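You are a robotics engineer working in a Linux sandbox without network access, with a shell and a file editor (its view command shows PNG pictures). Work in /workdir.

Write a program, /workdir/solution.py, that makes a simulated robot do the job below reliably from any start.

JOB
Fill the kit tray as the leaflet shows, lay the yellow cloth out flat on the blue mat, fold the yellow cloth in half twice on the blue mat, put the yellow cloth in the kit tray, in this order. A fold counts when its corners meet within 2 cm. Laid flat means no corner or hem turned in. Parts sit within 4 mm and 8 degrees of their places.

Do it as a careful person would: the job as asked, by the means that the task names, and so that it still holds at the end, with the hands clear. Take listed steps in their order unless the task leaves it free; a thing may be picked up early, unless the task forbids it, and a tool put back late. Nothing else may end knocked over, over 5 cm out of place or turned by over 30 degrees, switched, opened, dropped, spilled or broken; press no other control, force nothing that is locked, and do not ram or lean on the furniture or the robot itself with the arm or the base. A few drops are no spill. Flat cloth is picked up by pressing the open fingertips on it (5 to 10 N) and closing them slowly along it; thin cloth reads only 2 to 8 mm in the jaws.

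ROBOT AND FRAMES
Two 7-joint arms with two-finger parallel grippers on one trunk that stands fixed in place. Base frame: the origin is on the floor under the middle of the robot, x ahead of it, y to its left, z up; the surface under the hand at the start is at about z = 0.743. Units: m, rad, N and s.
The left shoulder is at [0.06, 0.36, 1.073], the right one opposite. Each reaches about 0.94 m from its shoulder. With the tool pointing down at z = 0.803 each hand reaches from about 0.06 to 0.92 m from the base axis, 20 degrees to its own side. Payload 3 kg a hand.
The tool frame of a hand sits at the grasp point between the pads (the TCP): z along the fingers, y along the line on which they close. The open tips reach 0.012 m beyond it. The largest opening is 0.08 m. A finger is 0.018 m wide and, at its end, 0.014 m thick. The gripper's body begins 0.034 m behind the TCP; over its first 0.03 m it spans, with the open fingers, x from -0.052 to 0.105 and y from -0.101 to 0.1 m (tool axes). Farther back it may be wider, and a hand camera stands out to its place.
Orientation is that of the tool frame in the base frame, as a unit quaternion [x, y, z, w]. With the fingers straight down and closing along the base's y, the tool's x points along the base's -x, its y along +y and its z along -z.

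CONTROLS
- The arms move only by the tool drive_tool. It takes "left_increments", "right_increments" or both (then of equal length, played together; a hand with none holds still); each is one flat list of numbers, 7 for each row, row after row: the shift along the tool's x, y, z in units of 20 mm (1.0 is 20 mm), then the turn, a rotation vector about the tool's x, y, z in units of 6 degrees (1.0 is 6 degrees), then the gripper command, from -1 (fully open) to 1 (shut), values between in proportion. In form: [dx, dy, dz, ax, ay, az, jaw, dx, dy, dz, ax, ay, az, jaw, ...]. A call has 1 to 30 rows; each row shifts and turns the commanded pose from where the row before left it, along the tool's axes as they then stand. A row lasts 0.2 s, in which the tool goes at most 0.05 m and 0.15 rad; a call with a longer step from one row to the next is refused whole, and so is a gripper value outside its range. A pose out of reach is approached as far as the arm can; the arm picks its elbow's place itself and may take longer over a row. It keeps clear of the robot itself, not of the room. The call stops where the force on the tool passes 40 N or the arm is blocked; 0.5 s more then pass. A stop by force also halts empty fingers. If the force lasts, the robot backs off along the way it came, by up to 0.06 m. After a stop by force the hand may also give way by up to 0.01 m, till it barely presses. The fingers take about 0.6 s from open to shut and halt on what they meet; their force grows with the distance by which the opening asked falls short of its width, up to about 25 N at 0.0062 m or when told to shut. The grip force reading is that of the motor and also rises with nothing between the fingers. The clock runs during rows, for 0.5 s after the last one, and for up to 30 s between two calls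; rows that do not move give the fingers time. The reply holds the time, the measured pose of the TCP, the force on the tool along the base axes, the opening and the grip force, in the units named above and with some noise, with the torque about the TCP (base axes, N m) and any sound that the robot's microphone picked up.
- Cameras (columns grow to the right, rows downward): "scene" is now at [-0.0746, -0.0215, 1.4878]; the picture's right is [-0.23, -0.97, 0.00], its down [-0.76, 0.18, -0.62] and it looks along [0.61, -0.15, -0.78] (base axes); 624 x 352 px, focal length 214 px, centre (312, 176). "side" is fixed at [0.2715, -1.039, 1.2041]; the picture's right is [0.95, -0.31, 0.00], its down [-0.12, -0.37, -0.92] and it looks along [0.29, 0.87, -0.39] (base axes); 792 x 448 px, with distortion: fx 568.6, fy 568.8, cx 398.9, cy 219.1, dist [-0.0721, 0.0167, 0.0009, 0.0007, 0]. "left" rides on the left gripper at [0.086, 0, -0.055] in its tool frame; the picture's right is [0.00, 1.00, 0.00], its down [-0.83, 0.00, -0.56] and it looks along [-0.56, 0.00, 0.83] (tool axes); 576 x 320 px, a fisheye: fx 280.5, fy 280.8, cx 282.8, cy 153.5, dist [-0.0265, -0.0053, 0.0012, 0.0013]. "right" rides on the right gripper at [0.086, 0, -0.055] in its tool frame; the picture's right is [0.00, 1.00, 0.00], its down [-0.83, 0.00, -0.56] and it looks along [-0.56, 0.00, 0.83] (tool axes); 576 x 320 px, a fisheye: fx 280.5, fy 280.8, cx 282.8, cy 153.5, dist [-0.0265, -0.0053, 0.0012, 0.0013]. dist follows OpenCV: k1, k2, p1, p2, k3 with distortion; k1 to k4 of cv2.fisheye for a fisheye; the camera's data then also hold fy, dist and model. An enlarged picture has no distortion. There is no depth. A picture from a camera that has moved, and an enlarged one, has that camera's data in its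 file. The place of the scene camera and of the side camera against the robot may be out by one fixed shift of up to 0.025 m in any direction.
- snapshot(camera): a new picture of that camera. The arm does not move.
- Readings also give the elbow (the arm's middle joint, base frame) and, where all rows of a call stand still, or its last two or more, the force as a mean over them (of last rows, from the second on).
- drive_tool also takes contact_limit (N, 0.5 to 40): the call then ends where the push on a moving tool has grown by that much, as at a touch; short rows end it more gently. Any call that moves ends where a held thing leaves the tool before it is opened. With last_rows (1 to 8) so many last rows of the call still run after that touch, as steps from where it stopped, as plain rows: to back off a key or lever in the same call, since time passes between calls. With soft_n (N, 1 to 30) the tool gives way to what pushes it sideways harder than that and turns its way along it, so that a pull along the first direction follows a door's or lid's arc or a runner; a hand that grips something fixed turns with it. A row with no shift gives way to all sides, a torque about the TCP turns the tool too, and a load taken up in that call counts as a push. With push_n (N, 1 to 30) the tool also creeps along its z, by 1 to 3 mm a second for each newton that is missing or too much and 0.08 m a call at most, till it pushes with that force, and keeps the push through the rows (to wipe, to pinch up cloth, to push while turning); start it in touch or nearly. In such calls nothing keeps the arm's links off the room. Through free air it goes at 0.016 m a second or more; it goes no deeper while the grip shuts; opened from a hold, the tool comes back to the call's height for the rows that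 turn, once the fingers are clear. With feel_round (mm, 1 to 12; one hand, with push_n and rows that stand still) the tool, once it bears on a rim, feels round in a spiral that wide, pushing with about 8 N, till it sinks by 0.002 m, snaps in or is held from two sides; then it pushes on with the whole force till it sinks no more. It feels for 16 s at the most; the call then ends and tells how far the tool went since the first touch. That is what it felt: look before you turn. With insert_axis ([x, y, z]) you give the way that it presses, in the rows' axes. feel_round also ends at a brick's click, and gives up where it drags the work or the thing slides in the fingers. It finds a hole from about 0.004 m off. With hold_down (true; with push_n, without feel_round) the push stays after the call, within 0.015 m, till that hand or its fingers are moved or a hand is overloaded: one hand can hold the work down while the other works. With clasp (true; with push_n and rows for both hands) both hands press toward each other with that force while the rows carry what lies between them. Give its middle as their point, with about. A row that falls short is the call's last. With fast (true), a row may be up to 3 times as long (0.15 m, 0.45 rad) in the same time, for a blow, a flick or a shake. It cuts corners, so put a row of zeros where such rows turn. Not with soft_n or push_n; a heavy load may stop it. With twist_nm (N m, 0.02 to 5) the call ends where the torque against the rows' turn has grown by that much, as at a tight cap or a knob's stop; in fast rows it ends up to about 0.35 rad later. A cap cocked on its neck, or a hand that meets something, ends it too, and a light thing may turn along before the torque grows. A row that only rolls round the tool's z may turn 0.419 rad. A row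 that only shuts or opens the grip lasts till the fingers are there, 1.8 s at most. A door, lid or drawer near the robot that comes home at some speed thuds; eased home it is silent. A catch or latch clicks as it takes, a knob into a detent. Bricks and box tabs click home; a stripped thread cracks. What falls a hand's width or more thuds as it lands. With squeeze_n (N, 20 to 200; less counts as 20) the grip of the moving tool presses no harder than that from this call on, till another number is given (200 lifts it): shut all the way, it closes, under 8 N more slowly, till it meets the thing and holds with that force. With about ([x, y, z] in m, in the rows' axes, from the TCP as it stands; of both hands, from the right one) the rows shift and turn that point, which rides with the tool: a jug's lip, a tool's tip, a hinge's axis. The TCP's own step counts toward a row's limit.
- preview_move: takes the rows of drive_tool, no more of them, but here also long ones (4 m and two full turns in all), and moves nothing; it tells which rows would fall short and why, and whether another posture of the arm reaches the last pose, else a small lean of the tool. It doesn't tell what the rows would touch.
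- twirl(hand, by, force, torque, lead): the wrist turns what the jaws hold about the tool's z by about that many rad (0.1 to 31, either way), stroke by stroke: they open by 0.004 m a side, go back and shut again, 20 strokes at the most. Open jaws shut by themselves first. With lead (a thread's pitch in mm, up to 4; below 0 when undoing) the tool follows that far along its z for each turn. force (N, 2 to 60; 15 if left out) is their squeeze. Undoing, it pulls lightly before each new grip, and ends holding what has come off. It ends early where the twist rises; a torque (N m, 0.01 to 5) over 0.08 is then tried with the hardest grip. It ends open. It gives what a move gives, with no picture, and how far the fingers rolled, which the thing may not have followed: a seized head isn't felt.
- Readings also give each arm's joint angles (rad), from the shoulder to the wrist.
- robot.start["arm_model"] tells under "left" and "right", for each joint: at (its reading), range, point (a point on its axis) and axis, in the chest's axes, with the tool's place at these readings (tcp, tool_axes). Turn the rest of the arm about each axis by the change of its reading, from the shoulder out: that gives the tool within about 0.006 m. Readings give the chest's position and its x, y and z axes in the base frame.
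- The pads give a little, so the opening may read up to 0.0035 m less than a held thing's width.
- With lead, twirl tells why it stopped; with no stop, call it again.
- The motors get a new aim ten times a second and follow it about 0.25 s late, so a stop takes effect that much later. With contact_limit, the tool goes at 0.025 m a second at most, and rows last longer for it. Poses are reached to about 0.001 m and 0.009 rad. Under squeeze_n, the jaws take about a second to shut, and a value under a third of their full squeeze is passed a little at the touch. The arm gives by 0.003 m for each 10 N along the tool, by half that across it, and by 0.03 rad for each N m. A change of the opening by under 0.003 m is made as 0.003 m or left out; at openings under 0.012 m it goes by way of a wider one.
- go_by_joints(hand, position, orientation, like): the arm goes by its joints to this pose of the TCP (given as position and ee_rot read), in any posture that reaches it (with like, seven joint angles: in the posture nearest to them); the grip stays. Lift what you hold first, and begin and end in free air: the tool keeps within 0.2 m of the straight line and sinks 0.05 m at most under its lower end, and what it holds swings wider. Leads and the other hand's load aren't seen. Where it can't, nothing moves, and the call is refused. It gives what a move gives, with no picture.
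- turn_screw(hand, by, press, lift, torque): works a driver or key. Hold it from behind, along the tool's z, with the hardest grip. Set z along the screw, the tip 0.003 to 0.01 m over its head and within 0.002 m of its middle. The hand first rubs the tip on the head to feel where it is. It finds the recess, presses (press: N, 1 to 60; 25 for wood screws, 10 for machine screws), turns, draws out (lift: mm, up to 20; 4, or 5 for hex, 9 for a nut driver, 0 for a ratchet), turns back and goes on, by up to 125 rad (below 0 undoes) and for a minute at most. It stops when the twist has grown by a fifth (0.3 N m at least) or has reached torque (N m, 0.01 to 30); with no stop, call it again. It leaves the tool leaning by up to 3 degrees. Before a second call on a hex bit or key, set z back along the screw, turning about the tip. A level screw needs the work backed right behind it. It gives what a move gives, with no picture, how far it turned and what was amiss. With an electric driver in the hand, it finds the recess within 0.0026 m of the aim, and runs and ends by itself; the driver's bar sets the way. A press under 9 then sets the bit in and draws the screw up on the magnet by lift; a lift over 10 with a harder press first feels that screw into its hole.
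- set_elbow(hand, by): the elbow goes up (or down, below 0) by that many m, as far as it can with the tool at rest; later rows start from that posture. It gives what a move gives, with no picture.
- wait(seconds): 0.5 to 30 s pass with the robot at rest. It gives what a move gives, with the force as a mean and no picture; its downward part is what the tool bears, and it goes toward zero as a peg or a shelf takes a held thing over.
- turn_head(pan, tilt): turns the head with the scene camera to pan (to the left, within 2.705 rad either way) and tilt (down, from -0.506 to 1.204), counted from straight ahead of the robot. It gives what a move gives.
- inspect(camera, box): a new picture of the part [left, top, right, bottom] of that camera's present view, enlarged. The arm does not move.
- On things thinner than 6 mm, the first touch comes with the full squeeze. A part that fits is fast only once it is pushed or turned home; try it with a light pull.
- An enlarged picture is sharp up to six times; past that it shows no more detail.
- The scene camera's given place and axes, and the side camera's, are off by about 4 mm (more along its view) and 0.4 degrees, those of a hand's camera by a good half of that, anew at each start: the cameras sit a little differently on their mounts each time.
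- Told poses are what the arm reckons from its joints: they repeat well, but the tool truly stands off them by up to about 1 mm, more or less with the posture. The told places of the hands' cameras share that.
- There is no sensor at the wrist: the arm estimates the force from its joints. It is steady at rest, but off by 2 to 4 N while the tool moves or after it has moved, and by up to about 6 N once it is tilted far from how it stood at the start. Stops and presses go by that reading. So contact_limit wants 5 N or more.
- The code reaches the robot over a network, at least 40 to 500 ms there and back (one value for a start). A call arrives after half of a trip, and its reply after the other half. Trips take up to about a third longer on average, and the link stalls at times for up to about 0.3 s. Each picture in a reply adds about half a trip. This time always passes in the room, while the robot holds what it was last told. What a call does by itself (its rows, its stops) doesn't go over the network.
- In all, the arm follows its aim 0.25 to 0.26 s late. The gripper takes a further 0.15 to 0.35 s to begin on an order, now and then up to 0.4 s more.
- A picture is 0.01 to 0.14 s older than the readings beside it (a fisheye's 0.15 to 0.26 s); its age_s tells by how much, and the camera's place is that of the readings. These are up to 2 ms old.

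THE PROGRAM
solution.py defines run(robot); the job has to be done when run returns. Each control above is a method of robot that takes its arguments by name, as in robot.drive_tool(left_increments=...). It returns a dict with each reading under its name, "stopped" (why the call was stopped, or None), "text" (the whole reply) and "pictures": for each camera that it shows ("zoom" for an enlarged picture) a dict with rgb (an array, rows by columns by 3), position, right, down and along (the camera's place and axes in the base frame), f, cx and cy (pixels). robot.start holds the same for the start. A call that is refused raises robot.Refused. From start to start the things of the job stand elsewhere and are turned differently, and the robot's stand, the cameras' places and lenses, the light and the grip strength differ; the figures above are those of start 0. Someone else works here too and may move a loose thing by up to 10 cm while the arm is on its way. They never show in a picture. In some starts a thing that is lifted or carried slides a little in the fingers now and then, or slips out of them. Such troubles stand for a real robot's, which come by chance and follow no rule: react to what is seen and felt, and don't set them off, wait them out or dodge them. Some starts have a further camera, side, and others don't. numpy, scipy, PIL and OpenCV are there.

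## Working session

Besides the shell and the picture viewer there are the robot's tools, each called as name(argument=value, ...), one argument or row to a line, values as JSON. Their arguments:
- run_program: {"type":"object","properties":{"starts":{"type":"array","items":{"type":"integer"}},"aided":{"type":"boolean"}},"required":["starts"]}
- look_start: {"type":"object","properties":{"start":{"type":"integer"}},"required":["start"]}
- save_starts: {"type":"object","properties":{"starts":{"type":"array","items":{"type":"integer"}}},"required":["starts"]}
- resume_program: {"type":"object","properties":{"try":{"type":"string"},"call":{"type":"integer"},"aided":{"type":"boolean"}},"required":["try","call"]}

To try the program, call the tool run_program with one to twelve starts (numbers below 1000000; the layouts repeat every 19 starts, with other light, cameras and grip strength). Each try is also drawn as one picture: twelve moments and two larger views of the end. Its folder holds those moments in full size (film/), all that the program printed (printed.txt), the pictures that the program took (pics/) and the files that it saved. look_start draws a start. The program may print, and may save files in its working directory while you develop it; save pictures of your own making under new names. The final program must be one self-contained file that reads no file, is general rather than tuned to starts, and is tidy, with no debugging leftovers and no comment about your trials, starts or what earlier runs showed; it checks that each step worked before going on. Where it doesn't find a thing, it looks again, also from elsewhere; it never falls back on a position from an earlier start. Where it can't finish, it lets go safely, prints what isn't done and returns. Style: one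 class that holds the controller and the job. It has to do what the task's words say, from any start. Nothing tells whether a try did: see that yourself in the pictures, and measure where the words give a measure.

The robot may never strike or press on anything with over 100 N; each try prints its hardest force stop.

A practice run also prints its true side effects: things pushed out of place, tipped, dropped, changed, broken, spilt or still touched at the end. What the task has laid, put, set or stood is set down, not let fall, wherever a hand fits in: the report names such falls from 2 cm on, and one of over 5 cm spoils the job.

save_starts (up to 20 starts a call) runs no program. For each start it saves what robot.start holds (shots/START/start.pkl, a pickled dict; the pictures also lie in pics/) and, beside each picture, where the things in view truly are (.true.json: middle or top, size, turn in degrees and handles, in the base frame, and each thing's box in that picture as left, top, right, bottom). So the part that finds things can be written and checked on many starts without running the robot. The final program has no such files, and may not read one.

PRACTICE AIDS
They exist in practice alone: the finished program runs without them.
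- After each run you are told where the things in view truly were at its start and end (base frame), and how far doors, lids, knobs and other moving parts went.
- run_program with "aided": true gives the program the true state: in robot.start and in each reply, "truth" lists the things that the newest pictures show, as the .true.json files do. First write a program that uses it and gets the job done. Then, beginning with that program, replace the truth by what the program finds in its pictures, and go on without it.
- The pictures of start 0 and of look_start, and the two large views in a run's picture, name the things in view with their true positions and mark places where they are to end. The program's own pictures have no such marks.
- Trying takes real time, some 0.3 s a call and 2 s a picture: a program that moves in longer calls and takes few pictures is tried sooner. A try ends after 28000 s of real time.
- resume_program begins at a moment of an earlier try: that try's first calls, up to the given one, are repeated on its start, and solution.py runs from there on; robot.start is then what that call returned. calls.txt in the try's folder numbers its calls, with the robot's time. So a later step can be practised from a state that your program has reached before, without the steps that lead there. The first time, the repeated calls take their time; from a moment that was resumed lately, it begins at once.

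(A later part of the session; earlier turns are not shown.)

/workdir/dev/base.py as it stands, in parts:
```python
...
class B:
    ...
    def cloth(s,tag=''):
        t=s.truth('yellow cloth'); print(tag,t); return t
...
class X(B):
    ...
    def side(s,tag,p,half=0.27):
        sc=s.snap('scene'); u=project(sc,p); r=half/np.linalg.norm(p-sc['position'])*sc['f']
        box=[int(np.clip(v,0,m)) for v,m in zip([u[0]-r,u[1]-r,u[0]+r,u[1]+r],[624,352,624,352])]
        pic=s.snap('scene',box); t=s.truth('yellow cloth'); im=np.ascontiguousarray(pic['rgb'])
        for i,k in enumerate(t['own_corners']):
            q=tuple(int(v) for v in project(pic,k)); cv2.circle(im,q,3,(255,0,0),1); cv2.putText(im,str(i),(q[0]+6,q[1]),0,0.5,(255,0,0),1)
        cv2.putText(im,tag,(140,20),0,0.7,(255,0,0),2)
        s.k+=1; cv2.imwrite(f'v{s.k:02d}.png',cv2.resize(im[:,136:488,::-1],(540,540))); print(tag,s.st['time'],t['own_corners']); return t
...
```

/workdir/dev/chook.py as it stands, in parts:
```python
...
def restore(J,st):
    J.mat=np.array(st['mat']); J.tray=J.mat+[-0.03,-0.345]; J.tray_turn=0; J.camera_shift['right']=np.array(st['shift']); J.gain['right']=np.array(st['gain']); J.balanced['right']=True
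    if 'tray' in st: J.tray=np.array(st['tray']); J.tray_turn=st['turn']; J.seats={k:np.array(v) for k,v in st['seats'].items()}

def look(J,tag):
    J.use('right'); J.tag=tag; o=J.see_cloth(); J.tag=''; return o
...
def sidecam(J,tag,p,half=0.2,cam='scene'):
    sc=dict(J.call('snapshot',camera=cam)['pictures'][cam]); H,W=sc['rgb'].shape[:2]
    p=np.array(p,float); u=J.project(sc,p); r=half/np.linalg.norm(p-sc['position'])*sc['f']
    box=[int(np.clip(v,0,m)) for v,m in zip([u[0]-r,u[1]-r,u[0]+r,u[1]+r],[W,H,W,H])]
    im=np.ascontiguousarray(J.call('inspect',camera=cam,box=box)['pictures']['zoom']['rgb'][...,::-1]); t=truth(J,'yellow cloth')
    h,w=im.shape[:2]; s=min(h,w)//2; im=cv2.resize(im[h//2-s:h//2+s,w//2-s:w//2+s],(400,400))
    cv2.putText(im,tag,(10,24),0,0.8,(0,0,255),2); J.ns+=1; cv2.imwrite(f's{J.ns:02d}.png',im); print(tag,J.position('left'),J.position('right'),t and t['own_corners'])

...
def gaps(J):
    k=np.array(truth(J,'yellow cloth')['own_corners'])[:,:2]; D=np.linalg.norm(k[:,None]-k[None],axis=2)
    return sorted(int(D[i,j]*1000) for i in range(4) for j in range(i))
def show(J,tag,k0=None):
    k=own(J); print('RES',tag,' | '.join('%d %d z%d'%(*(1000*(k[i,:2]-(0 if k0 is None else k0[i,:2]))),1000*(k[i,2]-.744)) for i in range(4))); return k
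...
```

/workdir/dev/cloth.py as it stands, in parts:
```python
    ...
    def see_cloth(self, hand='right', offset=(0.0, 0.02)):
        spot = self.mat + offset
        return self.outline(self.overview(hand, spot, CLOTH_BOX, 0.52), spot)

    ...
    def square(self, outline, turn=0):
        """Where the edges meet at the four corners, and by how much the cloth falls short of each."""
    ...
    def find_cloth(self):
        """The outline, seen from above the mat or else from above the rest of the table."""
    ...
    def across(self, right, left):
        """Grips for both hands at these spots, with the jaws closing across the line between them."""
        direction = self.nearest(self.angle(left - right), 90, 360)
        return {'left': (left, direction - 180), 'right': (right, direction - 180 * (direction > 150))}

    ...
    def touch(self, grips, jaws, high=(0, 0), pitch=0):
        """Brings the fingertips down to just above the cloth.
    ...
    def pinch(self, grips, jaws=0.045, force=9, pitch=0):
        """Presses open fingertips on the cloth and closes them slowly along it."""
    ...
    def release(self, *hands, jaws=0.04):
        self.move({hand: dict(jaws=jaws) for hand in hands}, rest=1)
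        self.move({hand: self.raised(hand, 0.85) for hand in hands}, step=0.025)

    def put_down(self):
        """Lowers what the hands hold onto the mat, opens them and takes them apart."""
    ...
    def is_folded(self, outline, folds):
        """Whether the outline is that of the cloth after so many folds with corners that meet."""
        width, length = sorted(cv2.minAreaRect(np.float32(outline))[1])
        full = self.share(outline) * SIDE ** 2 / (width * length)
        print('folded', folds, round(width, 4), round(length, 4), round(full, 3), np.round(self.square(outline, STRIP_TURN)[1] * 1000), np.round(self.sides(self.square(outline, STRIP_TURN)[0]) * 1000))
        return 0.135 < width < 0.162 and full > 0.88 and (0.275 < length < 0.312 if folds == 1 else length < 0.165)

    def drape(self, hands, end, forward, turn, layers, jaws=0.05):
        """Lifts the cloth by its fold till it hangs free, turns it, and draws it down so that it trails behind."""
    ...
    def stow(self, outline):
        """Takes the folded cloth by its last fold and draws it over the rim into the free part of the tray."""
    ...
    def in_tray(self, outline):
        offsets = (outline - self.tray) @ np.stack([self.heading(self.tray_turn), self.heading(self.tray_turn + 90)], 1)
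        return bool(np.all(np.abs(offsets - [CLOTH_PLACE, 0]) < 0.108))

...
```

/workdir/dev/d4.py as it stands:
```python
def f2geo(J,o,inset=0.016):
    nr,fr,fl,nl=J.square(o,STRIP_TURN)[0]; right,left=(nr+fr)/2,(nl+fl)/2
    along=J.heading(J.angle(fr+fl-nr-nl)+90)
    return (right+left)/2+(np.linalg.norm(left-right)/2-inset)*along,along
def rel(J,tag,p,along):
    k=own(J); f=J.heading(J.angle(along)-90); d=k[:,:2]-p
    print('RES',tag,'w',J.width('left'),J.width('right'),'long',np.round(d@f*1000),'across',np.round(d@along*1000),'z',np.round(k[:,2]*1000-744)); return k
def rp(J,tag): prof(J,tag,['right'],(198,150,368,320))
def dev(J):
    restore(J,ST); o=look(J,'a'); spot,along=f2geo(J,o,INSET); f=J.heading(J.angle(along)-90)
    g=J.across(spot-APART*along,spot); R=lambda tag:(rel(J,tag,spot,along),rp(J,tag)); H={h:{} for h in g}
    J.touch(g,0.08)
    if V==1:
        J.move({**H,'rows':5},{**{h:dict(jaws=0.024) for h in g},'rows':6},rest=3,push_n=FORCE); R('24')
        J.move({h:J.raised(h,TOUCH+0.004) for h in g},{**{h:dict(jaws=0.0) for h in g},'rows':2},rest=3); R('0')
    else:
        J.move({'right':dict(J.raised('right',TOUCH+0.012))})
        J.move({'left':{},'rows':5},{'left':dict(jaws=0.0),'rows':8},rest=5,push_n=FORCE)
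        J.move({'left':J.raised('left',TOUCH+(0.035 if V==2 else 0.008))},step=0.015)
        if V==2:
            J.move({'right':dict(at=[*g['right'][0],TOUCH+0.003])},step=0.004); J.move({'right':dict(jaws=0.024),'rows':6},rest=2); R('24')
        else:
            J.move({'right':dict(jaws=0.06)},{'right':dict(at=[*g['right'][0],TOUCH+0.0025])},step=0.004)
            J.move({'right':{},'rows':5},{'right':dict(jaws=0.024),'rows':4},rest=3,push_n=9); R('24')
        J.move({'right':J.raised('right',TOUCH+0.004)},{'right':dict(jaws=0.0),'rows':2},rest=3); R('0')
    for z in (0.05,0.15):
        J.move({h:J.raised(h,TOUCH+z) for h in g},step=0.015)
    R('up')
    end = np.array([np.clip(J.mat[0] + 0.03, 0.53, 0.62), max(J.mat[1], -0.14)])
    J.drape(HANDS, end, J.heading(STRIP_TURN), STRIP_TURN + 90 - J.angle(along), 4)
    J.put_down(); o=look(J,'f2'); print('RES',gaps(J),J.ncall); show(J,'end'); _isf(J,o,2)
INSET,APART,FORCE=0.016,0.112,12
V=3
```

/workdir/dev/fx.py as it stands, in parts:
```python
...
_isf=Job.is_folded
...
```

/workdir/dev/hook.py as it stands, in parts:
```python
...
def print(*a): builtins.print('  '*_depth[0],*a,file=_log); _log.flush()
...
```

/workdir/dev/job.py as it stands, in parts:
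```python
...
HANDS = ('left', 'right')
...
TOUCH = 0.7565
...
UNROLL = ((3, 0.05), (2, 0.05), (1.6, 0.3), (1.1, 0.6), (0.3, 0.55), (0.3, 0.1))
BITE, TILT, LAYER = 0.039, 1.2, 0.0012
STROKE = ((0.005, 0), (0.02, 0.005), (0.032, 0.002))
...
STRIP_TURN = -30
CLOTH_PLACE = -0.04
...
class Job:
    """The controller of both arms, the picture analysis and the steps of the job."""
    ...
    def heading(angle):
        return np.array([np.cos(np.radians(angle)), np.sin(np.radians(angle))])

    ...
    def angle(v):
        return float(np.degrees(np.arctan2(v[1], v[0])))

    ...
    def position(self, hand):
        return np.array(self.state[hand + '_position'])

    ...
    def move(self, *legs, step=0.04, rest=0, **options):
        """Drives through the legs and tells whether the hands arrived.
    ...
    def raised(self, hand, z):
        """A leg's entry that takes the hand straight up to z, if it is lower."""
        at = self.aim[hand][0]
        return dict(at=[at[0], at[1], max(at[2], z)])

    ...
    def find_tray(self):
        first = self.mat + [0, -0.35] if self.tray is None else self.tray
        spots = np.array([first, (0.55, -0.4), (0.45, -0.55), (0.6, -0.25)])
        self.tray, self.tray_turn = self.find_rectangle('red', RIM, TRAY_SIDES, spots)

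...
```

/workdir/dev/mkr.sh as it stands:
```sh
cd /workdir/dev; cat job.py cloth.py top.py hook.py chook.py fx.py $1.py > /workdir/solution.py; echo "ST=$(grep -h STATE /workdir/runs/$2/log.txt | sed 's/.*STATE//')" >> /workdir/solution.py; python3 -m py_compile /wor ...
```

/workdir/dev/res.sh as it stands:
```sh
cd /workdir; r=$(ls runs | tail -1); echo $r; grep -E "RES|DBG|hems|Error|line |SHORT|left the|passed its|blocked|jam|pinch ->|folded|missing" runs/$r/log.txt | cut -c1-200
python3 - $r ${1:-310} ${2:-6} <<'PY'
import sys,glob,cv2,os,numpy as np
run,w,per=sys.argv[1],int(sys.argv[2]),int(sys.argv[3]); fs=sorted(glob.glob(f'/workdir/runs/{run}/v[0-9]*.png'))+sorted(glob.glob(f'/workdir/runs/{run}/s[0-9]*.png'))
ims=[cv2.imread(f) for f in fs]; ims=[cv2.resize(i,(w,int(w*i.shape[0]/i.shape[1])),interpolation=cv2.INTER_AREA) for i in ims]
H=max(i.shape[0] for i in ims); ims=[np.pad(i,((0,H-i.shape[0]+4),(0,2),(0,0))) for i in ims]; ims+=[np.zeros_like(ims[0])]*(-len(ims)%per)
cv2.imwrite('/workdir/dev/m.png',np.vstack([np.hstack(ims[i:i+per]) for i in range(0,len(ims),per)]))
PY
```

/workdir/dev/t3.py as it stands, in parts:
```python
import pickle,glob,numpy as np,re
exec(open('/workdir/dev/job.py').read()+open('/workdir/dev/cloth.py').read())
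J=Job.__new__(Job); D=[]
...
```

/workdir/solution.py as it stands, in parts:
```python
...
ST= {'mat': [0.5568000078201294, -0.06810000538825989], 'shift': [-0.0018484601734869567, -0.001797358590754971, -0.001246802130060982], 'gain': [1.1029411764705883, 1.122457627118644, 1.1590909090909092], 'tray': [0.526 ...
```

View /workdir/dev/m.png

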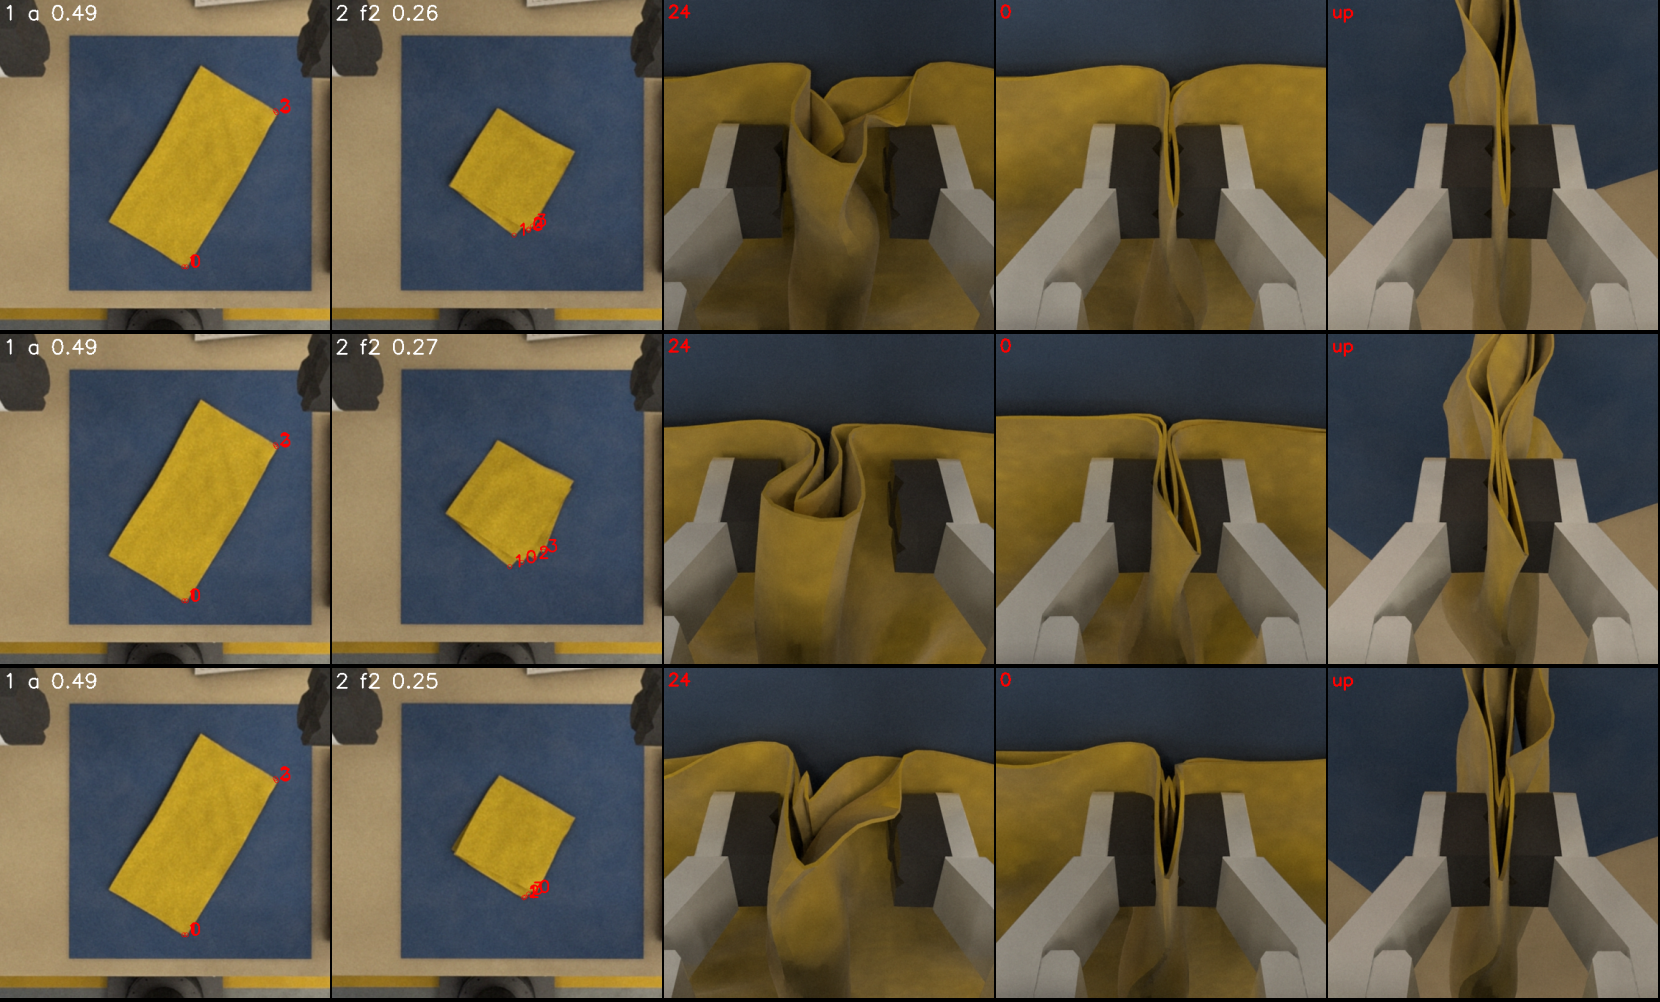

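```bash
cd /workdir && for d in runs/0[5-7]*; do r=$(grep -hE "RES" $d/log.txt 2>/dev/null | cut -c1-90 | tr -s ' ' | tr '\n' ';' | cut -c1-420); [ -n "$r" ] && echo "$(basename $d): $r"; done | tail -45; sed -n '/folding/,$p' dev/cloth_old4.py
```

```text
050_start9:  RES F1 before -34 17 z12 | -37 -2 z0 | 37 31 z1 | 39 -20 z0; RES [0.0112, 0.004]; RES free 21 23 z6 | 28 10 z10 | 28 32 z1 | 40 -21 z0; RES True [11, 34, 253, 262, 286, 295] 46;
051_start32:  RES F1 before -38 20 z7 | -33 -19 z0 | 36 25 z0 | 35 -25 z0; RES [0.0022, 0.0019]; RES free 29 17 z1 | 25 -18 z12 | 36 29 z0 | 37 -22 z0; RES True [12, 14, 276, 280, 289, 292] 46;
052_start32:  RES F1 before -36 21 z7 | -32 -18 z0 | 26 19 z0 | 26 -19 z0; RES bitten 0 -4 z22 | -2 -16 z2 | 17 24 z0 | 25 -14 z0; RES down 1 -5 z26 | 1 -16 z3 | 23 21 z0 | 28 -13 z0; RES free 33 22 z0 | 30 -14 z12 | 24 24 z0 | 28 -12 z0; RES True [2, 9, 287, 288, 289, 291] 14; RES F2 before -35 17 z0 | -32 25 z0 | 25 17 z0 | 26 19 z12; RES [0.0024]; RES down -1 16 z9 | 0 27 z35 | 30 17 z0 | 28 21 z11; RES free 5 13 z12 | 35 23 z
053_start32:  RES start 388 65 z0 | 386 66 z12 | 402 -222 z0 | 411 -224 z0; RES [2, 9, 287, 288, 289, 291]; RES True [1, 9, 288, 288, 290, 290] 12;
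054_start32:  RES F2 before -36 14 z0 | -33 23 z0 | 25 14 z0 | 25 16 z12; RES [0.0108, 0.005]; RES down 0 5 z7 | 1 18 z34 | 29 16 z0 | 28 19 z12; RES free 29 9 z16 | 30 27 z14 | 29 23 z0 | 28 30 z7; RES True [4, 4, 7, 14, 17, 21] 24;
055_start32:  RES F2 before -35 14 z0 | -33 23 z0 | 25 11 z0 | 25 13 z12; RES bitten -4 5 z0 | -10 20 z24 | 20 9 z0 | 19 10 z12; RES down 1 0 z5 | 1 18 z31 | 34 16 z0 | 34 19 z11; RES free 31 2 z12 | 40 24 z13 | 35 15 z0 | 36 22 z5; RES True [4, 7, 9, 13, 20, 23] 15; RES call 17; RES pinched 391 -163 z0 | 391 -150 z44 | 386 -157 z53 | 379 -142 z45; RES hang 497 -296 z2 | 437 -253 z164 | 424 -250 z174 | 421 -226 z169; RES down 457
056_start32:  RES start 376 -144 z0 | 376 -151 z5 | 372 -153 z13 | 379 -131 z12; RES pressed 377 -148 z-1 | 376 -157 z0 | 373 -161 z1 | 376 -140 z1; RES free 377 -149 z0 | 376 -156 z4 | 373 -160 z10 | 378 -140 z11; RES [5, 7, 9, 11, 16, 20] 9; RES pinched 390 -145 z0 | 390 -151 z5 | 394 -159 z10 | 403 -137 z10; RES hang 441 -252 z10 | 427 -233 z14 | 422 -253 z36 | 436 -209 z45; RES down 414 -335 z1 | 418 -334 z11 | 390 -366 z8 | 
057_start32:  RES start 376 -144 z0 | 376 -151 z5 | 372 -153 z13 | 379 -131 z12; RES w 0.0026; RES bitten 380 -138 z0 | 387 -117 z30 | 374 -111 z34 | 379 -112 z21; RES hang 390 -300 z0 | 431 -210 z171 | 419 -202 z175 | 430 -192 z161; RES down 378 -356 z41 | 431 -444 z35 | 419 -436 z39 | 423 -440 z26; RES free 378 -357 z41 | 424 -472 z9 | 419 -473 z20 | 423 -457 z10; RES [5, 15, 16, 109, 123, 123] 24;
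058_start32:  RES w 0.0031; RES bitten 376 -123 z-1 | 380 -120 z15 | 379 -112 z27 | 377 -110 z20; RES hang 371 -262 z0 | 425 -221 z151 | 420 -194 z163 | 431 -188 z159; RES down 360 -330 z35 | 444 -459 z4 | 421 -445 z31 | 425 -438 z26; RES free 392 -363 z25 | 426 -461 z12 | 415 -450 z16 | 420 -447 z13; RES [5, 15, 15, 88, 89, 103] 20;
059_start32:  RES w 0.0492; RES bitten 380 -144 z-1 | 380 -151 z1 | 375 -151 z12 | 382 -129 z1; RES hang 377 -144 z0 | 376 -151 z5 | 373 -153 z13 | 382 -131 z11; RES down 377 -144 z0 | 376 -151 z5 | 373 -153 z13 | 382 -131 z11; RES free 377 -144 z0 | 376 -151 z5 | 373 -153 z13 | 382 -131 z11; RES [3, 7, 9, 13, 20, 23] 18;
060_start32:  RES w 0.0072; RES bitten 378 -170 z0 | 378 -177 z6 | 375 -179 z14 | 386 -155 z16; RES hang 499 -243 z0 | 512 -242 z1 | 518 -240 z0 | 526 -189 z27; RES down 514 -305 z16 | 548 -307 z20 | 550 -305 z32 | 541 -322 z15; RES free 514 -305 z15 | 548 -307 z20 | 550 -305 z32 | 542 -323 z14; RES [2, 17, 19, 33, 34, 36] 22;
061_start32:  RES slid 376 -144 z0 | 376 -151 z5 | 372 -153 z13 | 379 -131 z14; RES [4, 7, 9, 13, 20, 23] 13; RES w 0.0041; RES bitten 403 -136 z19 | 405 -138 z25 | 403 -135 z41 | 387 -121 z29; RES down 430 -356 z1 | 430 -479 z1 | 435 -502 z2 | 425 -479 z22; RES free 430 -356 z1 | 428 -479 z1 | 420 -501 z7 | 420 -481 z8; RES [8, 20, 23, 123, 125, 145] 34;
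062_start32:  RES call 9; RES slid 554 -59 z0 | 555 -54 z7 | 559 -50 z13 | 519 -85 z29; RES [5, 5, 10, 43, 47, 53] 13; RES w 0.0115; RES bitten 561 -60 z0 | 562 -55 z5 | 565 -48 z10 | 523 -79 z29; RES down 555 -327 z1 | 561 -336 z11 | 567 -345 z11 | 554 -364 z21; RES free 554 -330 z1 | 560 -340 z11 | 566 -349 z11 | 554 -367 z22; RES [10, 11, 21, 22, 27, 36] 35;
063_start32:  RES w 0.0034; RES bitten 378 -142 z0 | 378 -138 z14 | 375 -139 z20 | 383 -113 z13; RES w 0.0026; RES hang 382 -143 z0 | 382 -138 z15 | 369 -76 z23 | 401 -114 z75; RES down 457 -286 z18 | 450 -280 z36 | 425 -445 z9 | 468 -463 z22; RES free 463 -300 z7 | 456 -283 z15 | 418 -411 z2 | 450 -451 z10; RES [18, 51, 119, 133, 151, 168] 22;
064_start32:  RES w 0.0041; RES bitten 371 -113 z0 | 369 -115 z11 | 362 -100 z15 | 373 -94 z4; RES w 0.0041; RES hang 368 -88 z90 | 367 -99 z96 | 355 -98 z114 | 375 -97 z127; RES down 429 -459 z1 | 416 -456 z12 | 403 -438 z18 | 419 -434 z7; RES free 436 -499 z1 | 423 -499 z9 | 411 -493 z15 | 421 -479 z8; RES [13, 13, 17, 20, 25, 25] 22;
065_start32:  RES F2 before -35 14 z0 | -33 23 z0 | 25 11 z0 | 25 13 z12; RES pressed -39 8 z0 | -35 19 z3 | 24 10 z0 | 24 12 z12; RES bitright[0.0094] -5 6 z0 | -9 18 z22 | 21 11 z0 | 20 13 z12; RES bitleft[0.0022] -4 6 z0 | -10 17 z21 | 18 6 z0 | 18 7 z12; RES down -39 -17 z12 | -4 20 z27 | 19 7 z0 | 18 13 z8; RES free -23 -9 z19 | 27 23 z9 | 19 8 z0 | 17 16 z3; RES True [8, 11, 16, 46, 48, 59] 21;
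066_start32:  RES F2 before -35 14 z0 | -33 23 z0 | 38 10 z0 | 38 12 z12; RES pressed -38 10 z-1 | -35 20 z0 | 38 10 z0 | 38 12 z12; RES bitleft[0.0019, 0.0062] -27 8 z1 | 2 18 z0 | 36 5 z0 | 36 7 z12; RES down -122 -97 z0 | -11 19 z1 | 40 7 z0 | 38 11 z10; RES free -103 -100 z0 | 23 18 z13 | 45 5 z0 | 48 12 z4; RES False [7, 25, 25, 174, 182, 188] 19;
067_start32:  RES F2 before -45 23 z0 | -43 32 z0 | 37 23 z0 | 37 25 z12; RES pressed -50 16 z0 | -46 27 z0 | 36 22 z0 | 36 24 z12; RES bitleft[0.0029, 0.0086] -6 9 z2 | 0 21 z16 | 32 20 z0 | 32 22 z12; RES down 2 8 z13 | 2 21 z18 | 40 24 z0 | 40 27 z12; RES free 32 13 z19 | 53 28 z16 | 50 23 z0 | 51 32 z3; RES True [5, 5, 8, 20, 25, 26] 19;
068_start32:  RES F2 before -45 41 z0 | -43 50 z0 | 38 41 z0 | 38 43 z12; RES pressed -48 40 z0 | -46 49 z0 | 38 41 z0 | 38 43 z12; RES bitright[0.0034] -23 25 z2 | -22 24 z26 | 33 41 z0 | 33 43 z12; RES down -17 25 z18 | 0 34 z37 | 38 42 z0 | 37 46 z12; RES free 38 34 z12 | 51 40 z17 | 38 42 z0 | 37 45 z12; RES True [3, 8, 11, 14, 14, 15] 17;
069_start32:  RES before -44 -44 z0 | -45 -46 z12 | 34 -51 z0 | 36 -42 z0; RES bit 0.0101 -26 -30 z11 | 0 -18 z27 | 31 -52 z0 | 35 -42 z0; RES down -161 -88 z0 | 6 -25 z28 | 32 -53 z0 | 35 -42 z0; RES free -155 -90 z0 | 52 -17 z0 | 31 -56 z0 | 37 -42 z0; RES False [14, 29, 43, 190, 199, 220] 25;
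070_start32:  RES before -44 -52 z0 | -45 -54 z12 | 34 -58 z0 | 37 -49 z0; RES bit 0.0082 -27 -31 z18 | -6 -26 z33 | 30 -60 z0 | 35 -50 z0; RES down -22 -40 z4 | -16 -28 z40 | 36 -59 z0 | 40 -50 z0; RES free 58 -42 z12 | 69 -45 z0 | 35 -60 z0 | 40 -50 z0; RES False [11, 11, 20, 29, 29, 37] 25;
071_start32:  RES F2 before -39 21 z0 | -37 30 z0 | 31 21 z0 | 31 23 z12; RES bit[0.0024, 0.0024] -1 16 z0 | -1 29 z26 | 27 20 z0 | 28 23 z12; RES down 0 17 z6 | 2 30 z32 | 29 28 z0 | 28 30 z12; RES free 29 9 z17 | 33 27 z12 | 29 29 z0 | 30 34 z9; RES True [4, 5, 8, 18, 20, 25] 17;
072_start32:  RES flat False [208, 267, 285, 271, 372, 356]; RES F1 before -36 19 z0 | -42 -19 z6 | 40 -12 z0 | 37 7 z0; RES bitten 2 18 z1 | -5 -18 z2 | 42 -12 z0 | 36 3 z0; RES down 1 17 z5 | 0 -17 z2 | 53 -12 z0 | 40 -1 z0; RES free 20 20 z10 | 40 -11 z6 | 52 -9 z0 | 40 -1 z0; RES f1 False [9, 44] 23; RES F2 before -14 22 z0 | -47 -11 z10 | 22 11 z0 | 29 11 z8; RES bitten 0 14 z12 | -52 -40 z4 | 19 9 z0 | 25 9 z7; RES down 3 1
073_start32:  RES flat True [288, 292, 281, 292, 406, 409]; RES F1 before -39 21 z7 | -36 -18 z0 | 39 19 z0 | 39 -19 z0; RES bitten 0 -3 z24 | -2 -18 z3 | 28 24 z0 | 38 -14 z0; RES down 0 -4 z28 | 1 -16 z5 | 30 24 z0 | 40 -14 z0; RES free 51 -13 z0 | 27 -15 z12 | 33 25 z0 | 40 -14 z0; RES f1 True [13, 42] 17; RES F2 before -39 15 z0 | -3 31 z0 | 30 13 z0 | 31 0 z12; RES bitten 0 11 z0 | -7 35 z7 | 23 14 z0 | 24 1 z12; RES down 0 
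074_start32:  RES flat 390 72 z0 | 678 88 z0 | 699 -192 z7 | 408 -219 z0; RES w [0.0019, 0.0019]; RES F pinched 412 73 z0 | 666 81 z0 | 660 -210 z5 | 431 -218 z0; RES up 536 76 z0 | 557 63 z1 | 579 -208 z22 | 556 -204 z1; RES down 466 66 z0 | 470 52 z0 | 539 -235 z0 | 491 -223 z0; RES free 469 54 z0 | 470 49 z0 | 541 -235 z0 | 525 -229 z3; RES f1 True [5, 17] 27; RES w [0.0046]; RES F pinched 473 12 z1 | 472 22 z0 | 513 -200 z0 |
075_start32:  RES spun 397 -135 z0 | 402 -135 z0 | 692 -137 z0 | 682 -150 z4; RES pinched [0.0034, 0.0034] 431 -140 z0 | 434 -139 z0 | 667 -135 z0 | 654 -147 z5; RES up 501 -123 z31 | 502 -123 z32 | 511 -79 z8 | 516 -111 z34; RES down 567 -135 z0 | 570 -133 z0 | 552 -86 z3 | 583 -115 z-1; RES slow 0 [3, 22, 25, 42, 50, 51] 17; RES up 368 -110 z44 | 369 -111 z45 | 372 -69 z22 | 384 -100 z47; RES down 571 -136 z0 | 573 -134 z0 | 55
076_start33:  RES jt left [0.48 0.44 1.12] dt 1.7 err [-0.5 0.2 0.6] [-0.202, -0.401, 0.012, 2.36, 0.; RES jt right [ 0.45 -0.45 1.08] dt 2.0 err [-0.1 -0.2 0.2] [-0.216, -0.459, -0.009, 2.5; RES jt right [ 0.471 -0.1 1.169] dt 2.4 err [0.2 0.4 0.1] [0.166, 0.075, 0.305, 1.698,; RES down 3.1 [0.321, -0.117, 0.129, 2.946, 0.049, 0.304, -1.171]; RES jt right [ 0.571 -0.15 1.169] dt 3.4 err [-0.4 0.4 0.5] [0.031, 0.353, 0.368, 1.3; 
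077_start32:  RES flat 1.0 292 414 t 460 c 24; RES f1 T [3, 4] c 40; RES f2 F [37] c 60; RES False;
078_start32:  RES press w 0.0799 0.0797 long [0. 0. 0. 0.] across [1. 0. 0. 1.] T [0.07, 0.19, -0.03] [; RES pinch 0.08 12 0 0 8 w 0.0079 0.0029 long [ 36. 31. -34. -34.] across [ 4. 5. -1. 0; RES undone w 0.0799 0.0799 long [ 3. -1. -9. -4.] across [11. 13. -6. -3.] T [0.14, -0.21; RES press w 0.0799 0.0799 long [0. 0. 0. 0.] across [0. 0. 0. 0.] T [0.51, 0.29, -0.07] [; RES pinch 0.08 12 0 0.8 8 w 0.0024 0.0034 long [ 39. 33. -
079_start32:  RES before w 0.0497 0.0797 long [-147. -149. 147. 146.] across [-134. -130. -130. -134.; RES pinched w 0.0024 0.0029 long [-112. -119. 109. 108.] across [-128. -122. -134. -135; RES up 0.06 w 0.0024 0.0029 long [-89. -95. 83. 82.] across [-131. -124. -137. -139.] z; RES up 0.09 w 0.0024 0.0029 long [-55. -63. 52. 51.] across [-132. -126. -136. -137.] z; RES up 0.12 w 0.0024 0.0029 long [-17. -33. -10. -3.] across [-
    # ------------------------------------------------------------------ folding and stowing

    def is_folded(self, outline, folds):
        """Whether the outline is that of the cloth after so many folds with corners that meet."""
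        if folds == 0:
            return self.is_flat(outline)
        width, length = sorted(cv2.minAreaRect(np.float32(outline))[1])
        full = self.share(outline) * SIDE ** 2 / (width * length)
        print('folded', folds, round(width, 4), round(length, 4), round(full, 3), np.round(self.square(outline)[1] * 1000), np.round(self.sides(self.square(outline)[0]) * 1000))
        return 0.135 < width < 0.162 and full > 0.88 and (0.275 < length < 0.312 if folds == 1 else length < 0.165)

    def fold_over(self, grips, targets, layers):
        """Takes the cloth by a hem at the grips, carries it over in an arc and lays it down at the targets."""
        forward = self.unit(sum(targets[hand] - grips[hand][0] for hand in grips))
        if not self.bite(grips, forward):
            return
        legs = [{hand: dict(at=[*spot + share * (targets[hand] - spot),
                                TOUCH + 0.004 * layers + rise * np.linalg.norm(targets[hand] - spot)], roll=0)
                 for hand, (spot, _) in grips.items()} for share, rise in ARC]
        if self.move(*legs, step=0.02, rest=1) and self.holds_cloth(*grips):
            self.land(forward, THICKNESS[layers])

    def first_fold(self, outline):
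        """Lays the far hem on the near one with both hands."""
        near_right, far_right, far_left, near_left = self.square(outline)[0]
        along, back = self.unit(far_left - far_right), self.unit(near_right + near_left - far_right - far_left)
        right, left = far_right + 0.02 * along + BITE * back, far_left - 0.02 * along + BITE * back
        middle = (near_right + near_left) / 2 - HEM[1] * back
        apart = np.linalg.norm(left - right)
        half = self.unit(near_left - near_right) * np.clip(np.linalg.norm(near_left - near_right) - 0.038, apart, apart + 0.012) / 2
        self.fold_over(self.across(right, left), {'right': middle - half, 'left': middle + half}, 1)

    def second_fold(self, outline):
        """Lays the far end of the strip on the near one, with the right hand at its open side."""
        near_right, far_right, far_left, near_left = self.square(outline)[0]
        back = self.unit(near_right + near_left - far_right - far_left)
        along, ahead = self.unit(far_left - far_right), self.unit(near_left - near_right)
        grip, target = far_right + 0.026 * along + BITE * back, near_right + 0.015 * ahead - HEM[2] * back
        self.fold_over(self.across(grip, grip + 0.112 * along), {'right': target, 'left': target + 0.112 * ahead}, 2)

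    def fold(self, number):
        for _ in range(3):
            outline = self.find_cloth()
            if self.is_folded(outline, number):
                return True
            if not self.is_folded(outline, number - 1):
                return False
            (self.first_fold, self.second_fold)[number - 1](outline)
            self.put_down()
        return False

    def unpinch(self):
        """Presses the pleat between the jaws down and draws it flat again."""
        self.move({'right': dict(at=[*self.aim['right'][0][:2], TOUCH + 0.005])}, step=0.01)
        self.move({'right': {}, 'rows': 5}, {'right': dict(jaws=0.08), 'rows': 8}, rest=5, push_n=5)
        self.move({'right': self.raised('right', 0.85)}, step=0.02)

    def stow(self, outline):
        """Pinches all four layers at their open end and lays the folded cloth in the free part of the tray."""
        near_right, far_right, far_left, near_left = points = self.square(outline)[0]
        ahead = self.unit(far_right + far_left - near_right - near_left)
        spot = near_right + 0.033 * ahead + 0.064 * self.heading(self.angle(ahead) + 90)
        if not self.touch({'right': (spot, self.angle(ahead))}, 0.08):
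            return
        self.move({'right': {}, 'rows': 6}, {'right': dict(jaws=0.0), 'rows': 8}, rest=10, push_n=14)
        self.move({'right': self.raised('right', 0.81)}, step=0.01, rest=1)
        self.debug('lifted')
        along = self.heading(self.tray_turn)
        place = self.tray + (CLOTH_PLACE - 0.042) * along - 0.011 * self.heading(self.tray_turn + 90)
        legs = [{'right': dict(at=[*place + x * along, z], yaw=self.tray_turn)} for x, z in INTO_TRAY]
        self.move({'right': self.raised('right', INTO_TRAY[0][1])}, dict(legs[0], step=0.025), step=0.015, rest=2)
        self.debug('hang')
        self.move(*legs[1:], step=0.012)
        self.debug('down')
        self.unpinch()

    def pack_cloth(self):
        for _ in range(6):
            self.lay_flat()
            if self.fold(1) and self.fold(2) and self.stow():
                return
        raise LookupError('the cloth did not stay folded')
```

```bash
cd /workdir && python3 - <<'EOF'
s=open('dev/d4.py').read()
s=s[:s.index('def dev(J)')]+'''def dev(J):
    restore(J,ST); o=look(J,'a'); spot,along=f2geo(J,o,INSET); f=J.heading(J.angle(along)-90)
    g=J.across(spot-APART*along,spot); R=lambda tag:(rel(J,tag,spot,along),rp(J,tag)); H={h:{} for h in g}
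    def squeeze(hs,w,rows=5): J.move({**{h:{} for h in hs},'rows':4},{**{h:dict(jaws=w) for h in hs},'rows':rows},rest=4,push_n=FORCE)
    if V==4:
        J.touch(g,SPAN); J.move({'right':dict(J.raised('right',TOUCH+0.012))})
        squeeze(['left'],0.0); R('left')
        J.move({'left':J.raised('left',TOUCH+0.025)},step=0.015); R('lifted')
        J.move({'right':dict(at=[*g['right'][0],TOUCH+0.0025])},step=0.004)
        squeeze(['right'],0.026,3); R('26'); squeeze(['right'],0.0,3); R('0')
    else:
        for n,d in enumerate((0,0.037,0.075)):
            p=spot-d*along
            if n==0: J.touch({'right':(p,g['right'][1])},SPAN)
            else: J.move({'right':dict(jaws=SPAN)},{'right':J.raised('right',TOUCH+0.008)},{'right':dict(at=[*p,TOUCH+0.008])},dict(right=dict(at=[*p,TOUCH+0.0025]),step=0.004),step=0.015)
            squeeze(['right'],0.0); R(f'm{n}')
            J.move({'right':J.raised('right',TOUCH+0.003)})
        J.release('right'); J.touch(g,SPAN); squeeze(HANDS,0.026,3); R('26'); squeeze(HANDS,0.0,3); R('0')
    for z in (0.05,0.165):
        J.move({h:J.raised(h,TOUCH+z) for h in g},step=0.015)
    R('up')
    end = np.array([np.clip(J.mat[0] + 0.03, 0.53, 0.62), max(J.mat[1], -0.14)])
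    J.drape(HANDS, end, J.heading(STRIP_TURN), STRIP_TURN + 90 - J.angle(along), 4)
    J.put_down(); o=look(J,'f2'); print('RES',gaps(J),J.ncall); show(J,'end'); _isf(J,o,2)
INSET,APART,FORCE,SPAN=0.014,0.112,10,0.046
V=4
'''
open('dev/d4.py','w').write(s)
EOF
sh dev/mkr.sh d4 048_start32
```

```text
(no output)
```

resume_program(
  try="077_start32",
  call=239,
  aided=true,
)

```text
start 32: the program ran to its end; ended at 555 s after 37 calls; force stops 0; side effects: none; picture: runs/087_start32/film.png
truly, at the start (base frame, m): green service fuse middle [0.515, 0.286, 0.765], turned -145.0 degrees; red service fuse middle [0.492, 0.34, 0.765], turned 35.0 degrees; blue service fuse middle [0.385, 0.276, 0.765], turned 121.0 degrees; yellow service fuse middle [0.453, 0.168, 0.765], turned 53.0 degrees; purple tape roll middle [0.441, 0.429, 0.749], turned -129.0 degrees; yellow cloth middle [0.649, 0.293, 0.757], its own corners [[0.666, 0.39, 0.741], [0.646, 0.3, 0.741], [0.603, 0.157, 0.741], [0.578, 0.321, 0.742]], 26% lying open; blue mat top [0.56, -0.07, 0.743], turned -90.0 degrees; kit tray top [0.49, -0.415, 0.744], turned -90.0 degrees; service kit leaflet middle [0.933, -0.275, 0.873], turned -84.0 degrees; kit tray middle [0.53, -0.415, 0.76], turned -90.0 degrees
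truly, at the end (base frame, m): green service fuse middle [0.639, -0.328, 0.769], turned -118.0 degrees; red service fuse middle [0.639, -0.361, 0.769], turned 64.0 degrees; blue service fuse middle [0.64, -0.396, 0.769], turned 129.0 degrees; yellow service fuse middle [0.639, -0.429, 0.769], turned 70.0 degrees; purple tape roll middle [0.639, -0.486, 0.771], turned -102.0 degrees; yellow cloth middle [0.534, -0.039, 0.748], its own corners [[0.452, -0.095, 0.744], [0.439, -0.018, 0.758], [0.444, -0.038, 0.758], [0.44, -0.064, 0.747]], 29% lying open; blue mat top [0.56, -0.07, 0.743], turned -90.0 degrees; kit tray top [0.49, -0.415, 0.744], turned -90.0 degrees
```

```bash
cd /workdir && sh dev/res.sh 240 8; cp dev/m.png dev/m1.png; sed -i 's/^V=.*/V=5/' dev/d4.py; sh dev/mkr.sh d4 048_start32
```

```text
087_start32
 RES left w 0.0034 0.0446 long [-143. -144.  145.  144.] across [-119. -116. -121. -123.] z [0. 0. 0. 2.]
 RES lifted w 0.0034 0.0446 long [-141. -141.  144.  142.] across [-119. -116. -121. -122.] z [0. 0. 0. 2.]
 RES 26 w 0.0034 0.0262 long [-128. -131.  133.  133.] across [-126. -122. -126. -127.] z [0. 0. 0. 2.]
 RES 0 w 0.0034 0.0094 long [-118. -126.  129.  128.] across [-132. -126. -129. -130.] z [0. 0. 0. 2.]
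 RES up w 0.0034 0.0079 long [ -5. -12.  -9.   9.] across [-139.  -96.  -98. -131.] z [49.  8. 10. 34.]
 DBG up [0.0034, 0.0079] -47 -69 z48 | -33 -14 z4 | -29 -20 z6 | -33 -68 z34
 DBG down [0.0034, 0.0079] -144 -15 z0 | -143 57 z19 | -133 30 z22 | -145 5 z4
 RES [20, 26, 33, 46, 57, 78] 36
 RES end 452 -95 z0 | 439 -18 z14 | 444 -38 z14 | 440 -64 z3
 folded 2 0.1734 0.1783 0.79 [60.  1. -0.  0.] [208. 143. 142. 187.]
```

resume_program(
  try="077_start32",
  call=239,
  aided=true,
)

```text
start 32: the program ran to its end; ended at 577 s after 46 calls; force stops 0; side effects: none; picture: runs/088_start32/film.png
truly, at the start (base frame, m): green service fuse middle [0.515, 0.286, 0.765], turned -145.0 degrees; red service fuse middle [0.492, 0.34, 0.765], turned 35.0 degrees; blue service fuse middle [0.385, 0.276, 0.765], turned 121.0 degrees; yellow service fuse middle [0.453, 0.168, 0.765], turned 53.0 degrees; purple tape roll middle [0.441, 0.429, 0.749], turned -129.0 degrees; yellow cloth middle [0.649, 0.293, 0.757], its own corners [[0.666, 0.39, 0.741], [0.646, 0.3, 0.741], [0.603, 0.157, 0.741], [0.578, 0.321, 0.742]], 26% lying open; blue mat top [0.56, -0.07, 0.743], turned -90.0 degrees; kit tray top [0.49, -0.415, 0.744], turned -90.0 degrees; service kit leaflet middle [0.933, -0.275, 0.873], turned -84.0 degrees; kit tray middle [0.53, -0.415, 0.76], turned -90.0 degrees
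truly, at the end (base frame, m): green service fuse middle [0.639, -0.328, 0.769], turned -118.0 degrees; red service fuse middle [0.639, -0.361, 0.769], turned 64.0 degrees; blue service fuse middle [0.64, -0.396, 0.769], turned 129.0 degrees; yellow service fuse middle [0.639, -0.429, 0.769], turned 70.0 degrees; purple tape roll middle [0.639, -0.486, 0.771], turned -102.0 degrees; yellow cloth middle [0.537, -0.047, 0.745], its own corners [[0.44, -0.071, 0.749], [0.439, -0.069, 0.748], [0.44, -0.067, 0.747], [0.445, -0.073, 0.744]], 27% lying open; blue mat top [0.56, -0.07, 0.743], turned -90.0 degrees; kit tray top [0.49, -0.415, 0.744], turned -90.0 degrees
```

```bash
cd /workdir && sh dev/res.sh 240 8; python3 -c "
import cv2,numpy as np
cv2.imwrite('dev/m.png',np.vstack([cv2.imread('dev/m1.png'),cv2.imread('dev/m.png')]))"
```

```text
088_start32
 RES m0 w 0.0497 0.0029 long [-142. -144.  143.  143.] across [-120. -118. -119. -120.] z [0. 0. 0. 2.]
 RES m1 w 0.0497 0.0036 long [-133. -134.  136.  136.] across [-127. -125. -121. -122.] z [0. 0. 0. 2.]
 RES m2 w 0.0497 0.0029 long [-125. -128.  132.  131.] across [-136. -134. -128. -129.] z [0. 0. 0. 2.]
 RES 26 w 0.0259 0.0262 long [-135. -135.  138.  137.] across [-132. -131. -129. -128.] z [0. 0. 0. 2.]
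 RES 0 w 0.0029 0.0046 long [-127. -127.  132.  129.] across [-131. -130. -131. -131.] z [0. 0. 0. 2.]
 RES up w 0.0029 0.0046 long [-13. -12.  -4.   4.] across [-132. -131. -132. -131.] z [33. 31. 31. 36.]
 DBG up [0.0029, 0.0046] -51 -58 z33 | -50 -59 z32 | -48 -60 z32 | -40 -64 z37
 DBG down [0.0029, 0.0046] -153 2 z4 | -152 2 z3 | -149 2 z2 | -144 -2 z0
 RES [2, 2, 3, 5, 7, 7] 45
 RES end 440 -71 z5 | 439 -69 z4 | 440 -67 z3 | 445 -73 z0
 folded 2 0.1483 0.1518 0.984 [2. 3. 2. 3.] [151. 147. 150. 148.]
```

View /workdir/dev/m.png

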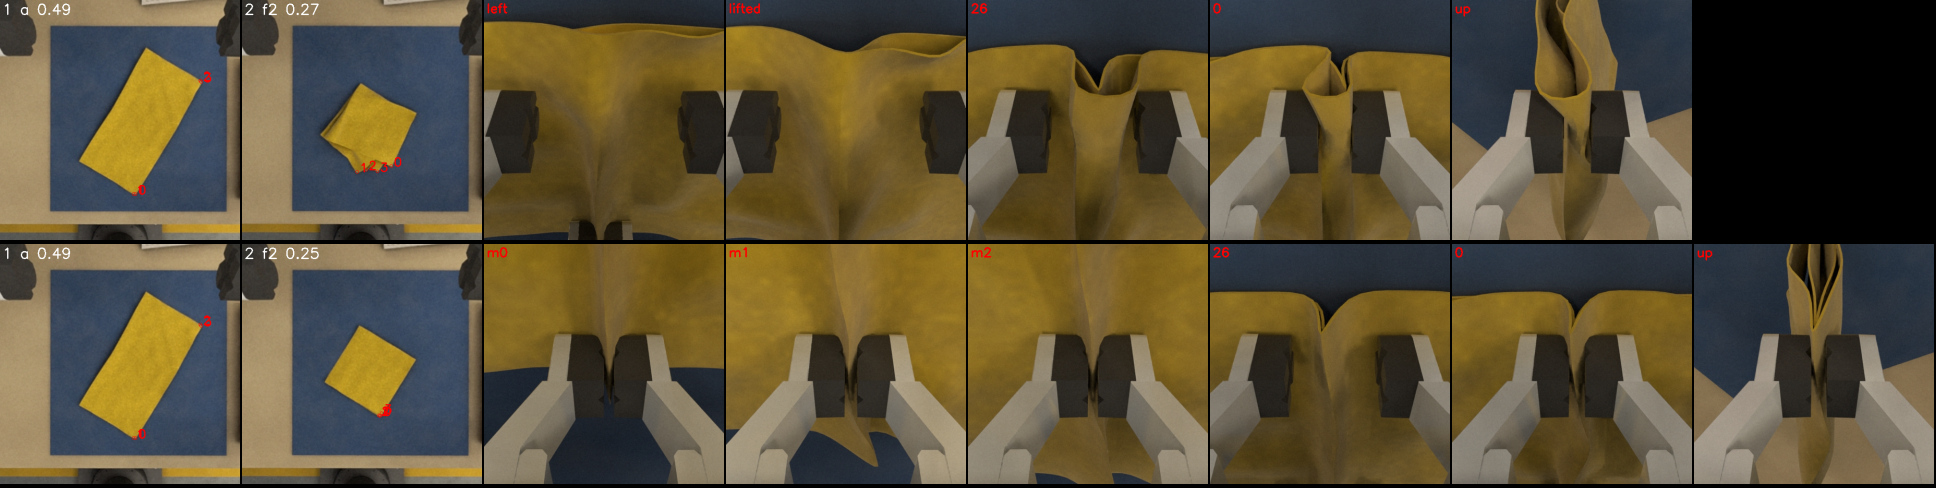

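```bash
cd /workdir && python3 - <<'EOF'
s=open('dev/cloth.py').read()
a=s.index('    def second_fold'); b=s.index('    def stow')
s=s[:a]+'''    def crease(self, spot, along):
        """Pinches up a ridge step by step from the strip's closed side, so that the lower layer follows the upper one."""
        if self.touch({'right': (spot, self.angle(along))}, PLEAT):
            for _ in range(3):
                self.move({'right': {}, 'rows': 4}, {'right': dict(jaws=0.0), 'rows': 5}, rest=4, push_n=10)
                self.debug('crease')
                spot = spot - 0.0375 * along
                self.move({'right': self.raised('right', TOUCH + 0.003)}, {'right': dict(jaws=PLEAT), 'rows': 3},
                          {'right': self.raised('right', TOUCH + 0.008), 'rows': 2}, {'right': dict(at=[*spot, TOUCH + 0.008])},
                          {'right': dict(at=[*spot, TOUCH + 0.0025]), 'rows': 2}, step=0.015)

    def second_fold(self, outline):
        """Does the same across the strip, with the left hand at its closed side."""
        near_right, far_right, far_left, near_left = self.square(outline, STRIP_TURN)[0]
        right, left = (near_right + far_right) / 2, (near_left + far_left) / 2
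        along = self.heading(self.angle(far_right + far_left - near_right - near_left) + 90)
        spot = (right + left) / 2 + (np.linalg.norm(left - right) / 2 - 0.014) * along
        self.crease(spot, along)
        if self.pinch(self.across(spot - 0.112 * along, spot), PLEAT, 10):
            end = np.array([np.clip(self.mat[0] + 0.03, 0.53, 0.62), max(self.mat[1], -0.14)])
            self.drape(HANDS, end, self.heading(STRIP_TURN), STRIP_TURN + 90 - self.angle(along), 4)

'''+s[b:]
open('dev/cloth.py','w').write(s)
s=open('dev/job.py').read()
s=s.replace("BITE, TILT, LAYER = 0.039, 1.2, 0.0012","BITE, PLEAT, TILT, LAYER = 0.039, 0.046, 1.2, 0.0012")
open('dev/job.py','w').write(s)
EOF
cat > dev/d4.py <<'EOF'
def dev(J):
    restore(J,ST); o=look(J,'a'); J.second_fold(o); J.put_down(); o=J.find_cloth(); J.is_folded(o,2)
    J.find_tray(); print('RES tray',J.tray,J.tray_turn,'call',J.ncall)
    _d=Job.debug
    def dbg(J,tag): _d(J,tag); sidecam(J,tag,J.position('right')-[0,-0.03,0.05],0.15)
    Job.debug=dbg
    J.stow(o); J.put_down(); o=J.see_cloth(offset=J.tray-J.mat+[CLOTH_PLACE,0]); print('RES',J.is_folded(o,3),J.in_tray(o)); show(J,'end')
EOF
sh dev/mkr.sh d4 048_start32
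```

```text
(no output)
```

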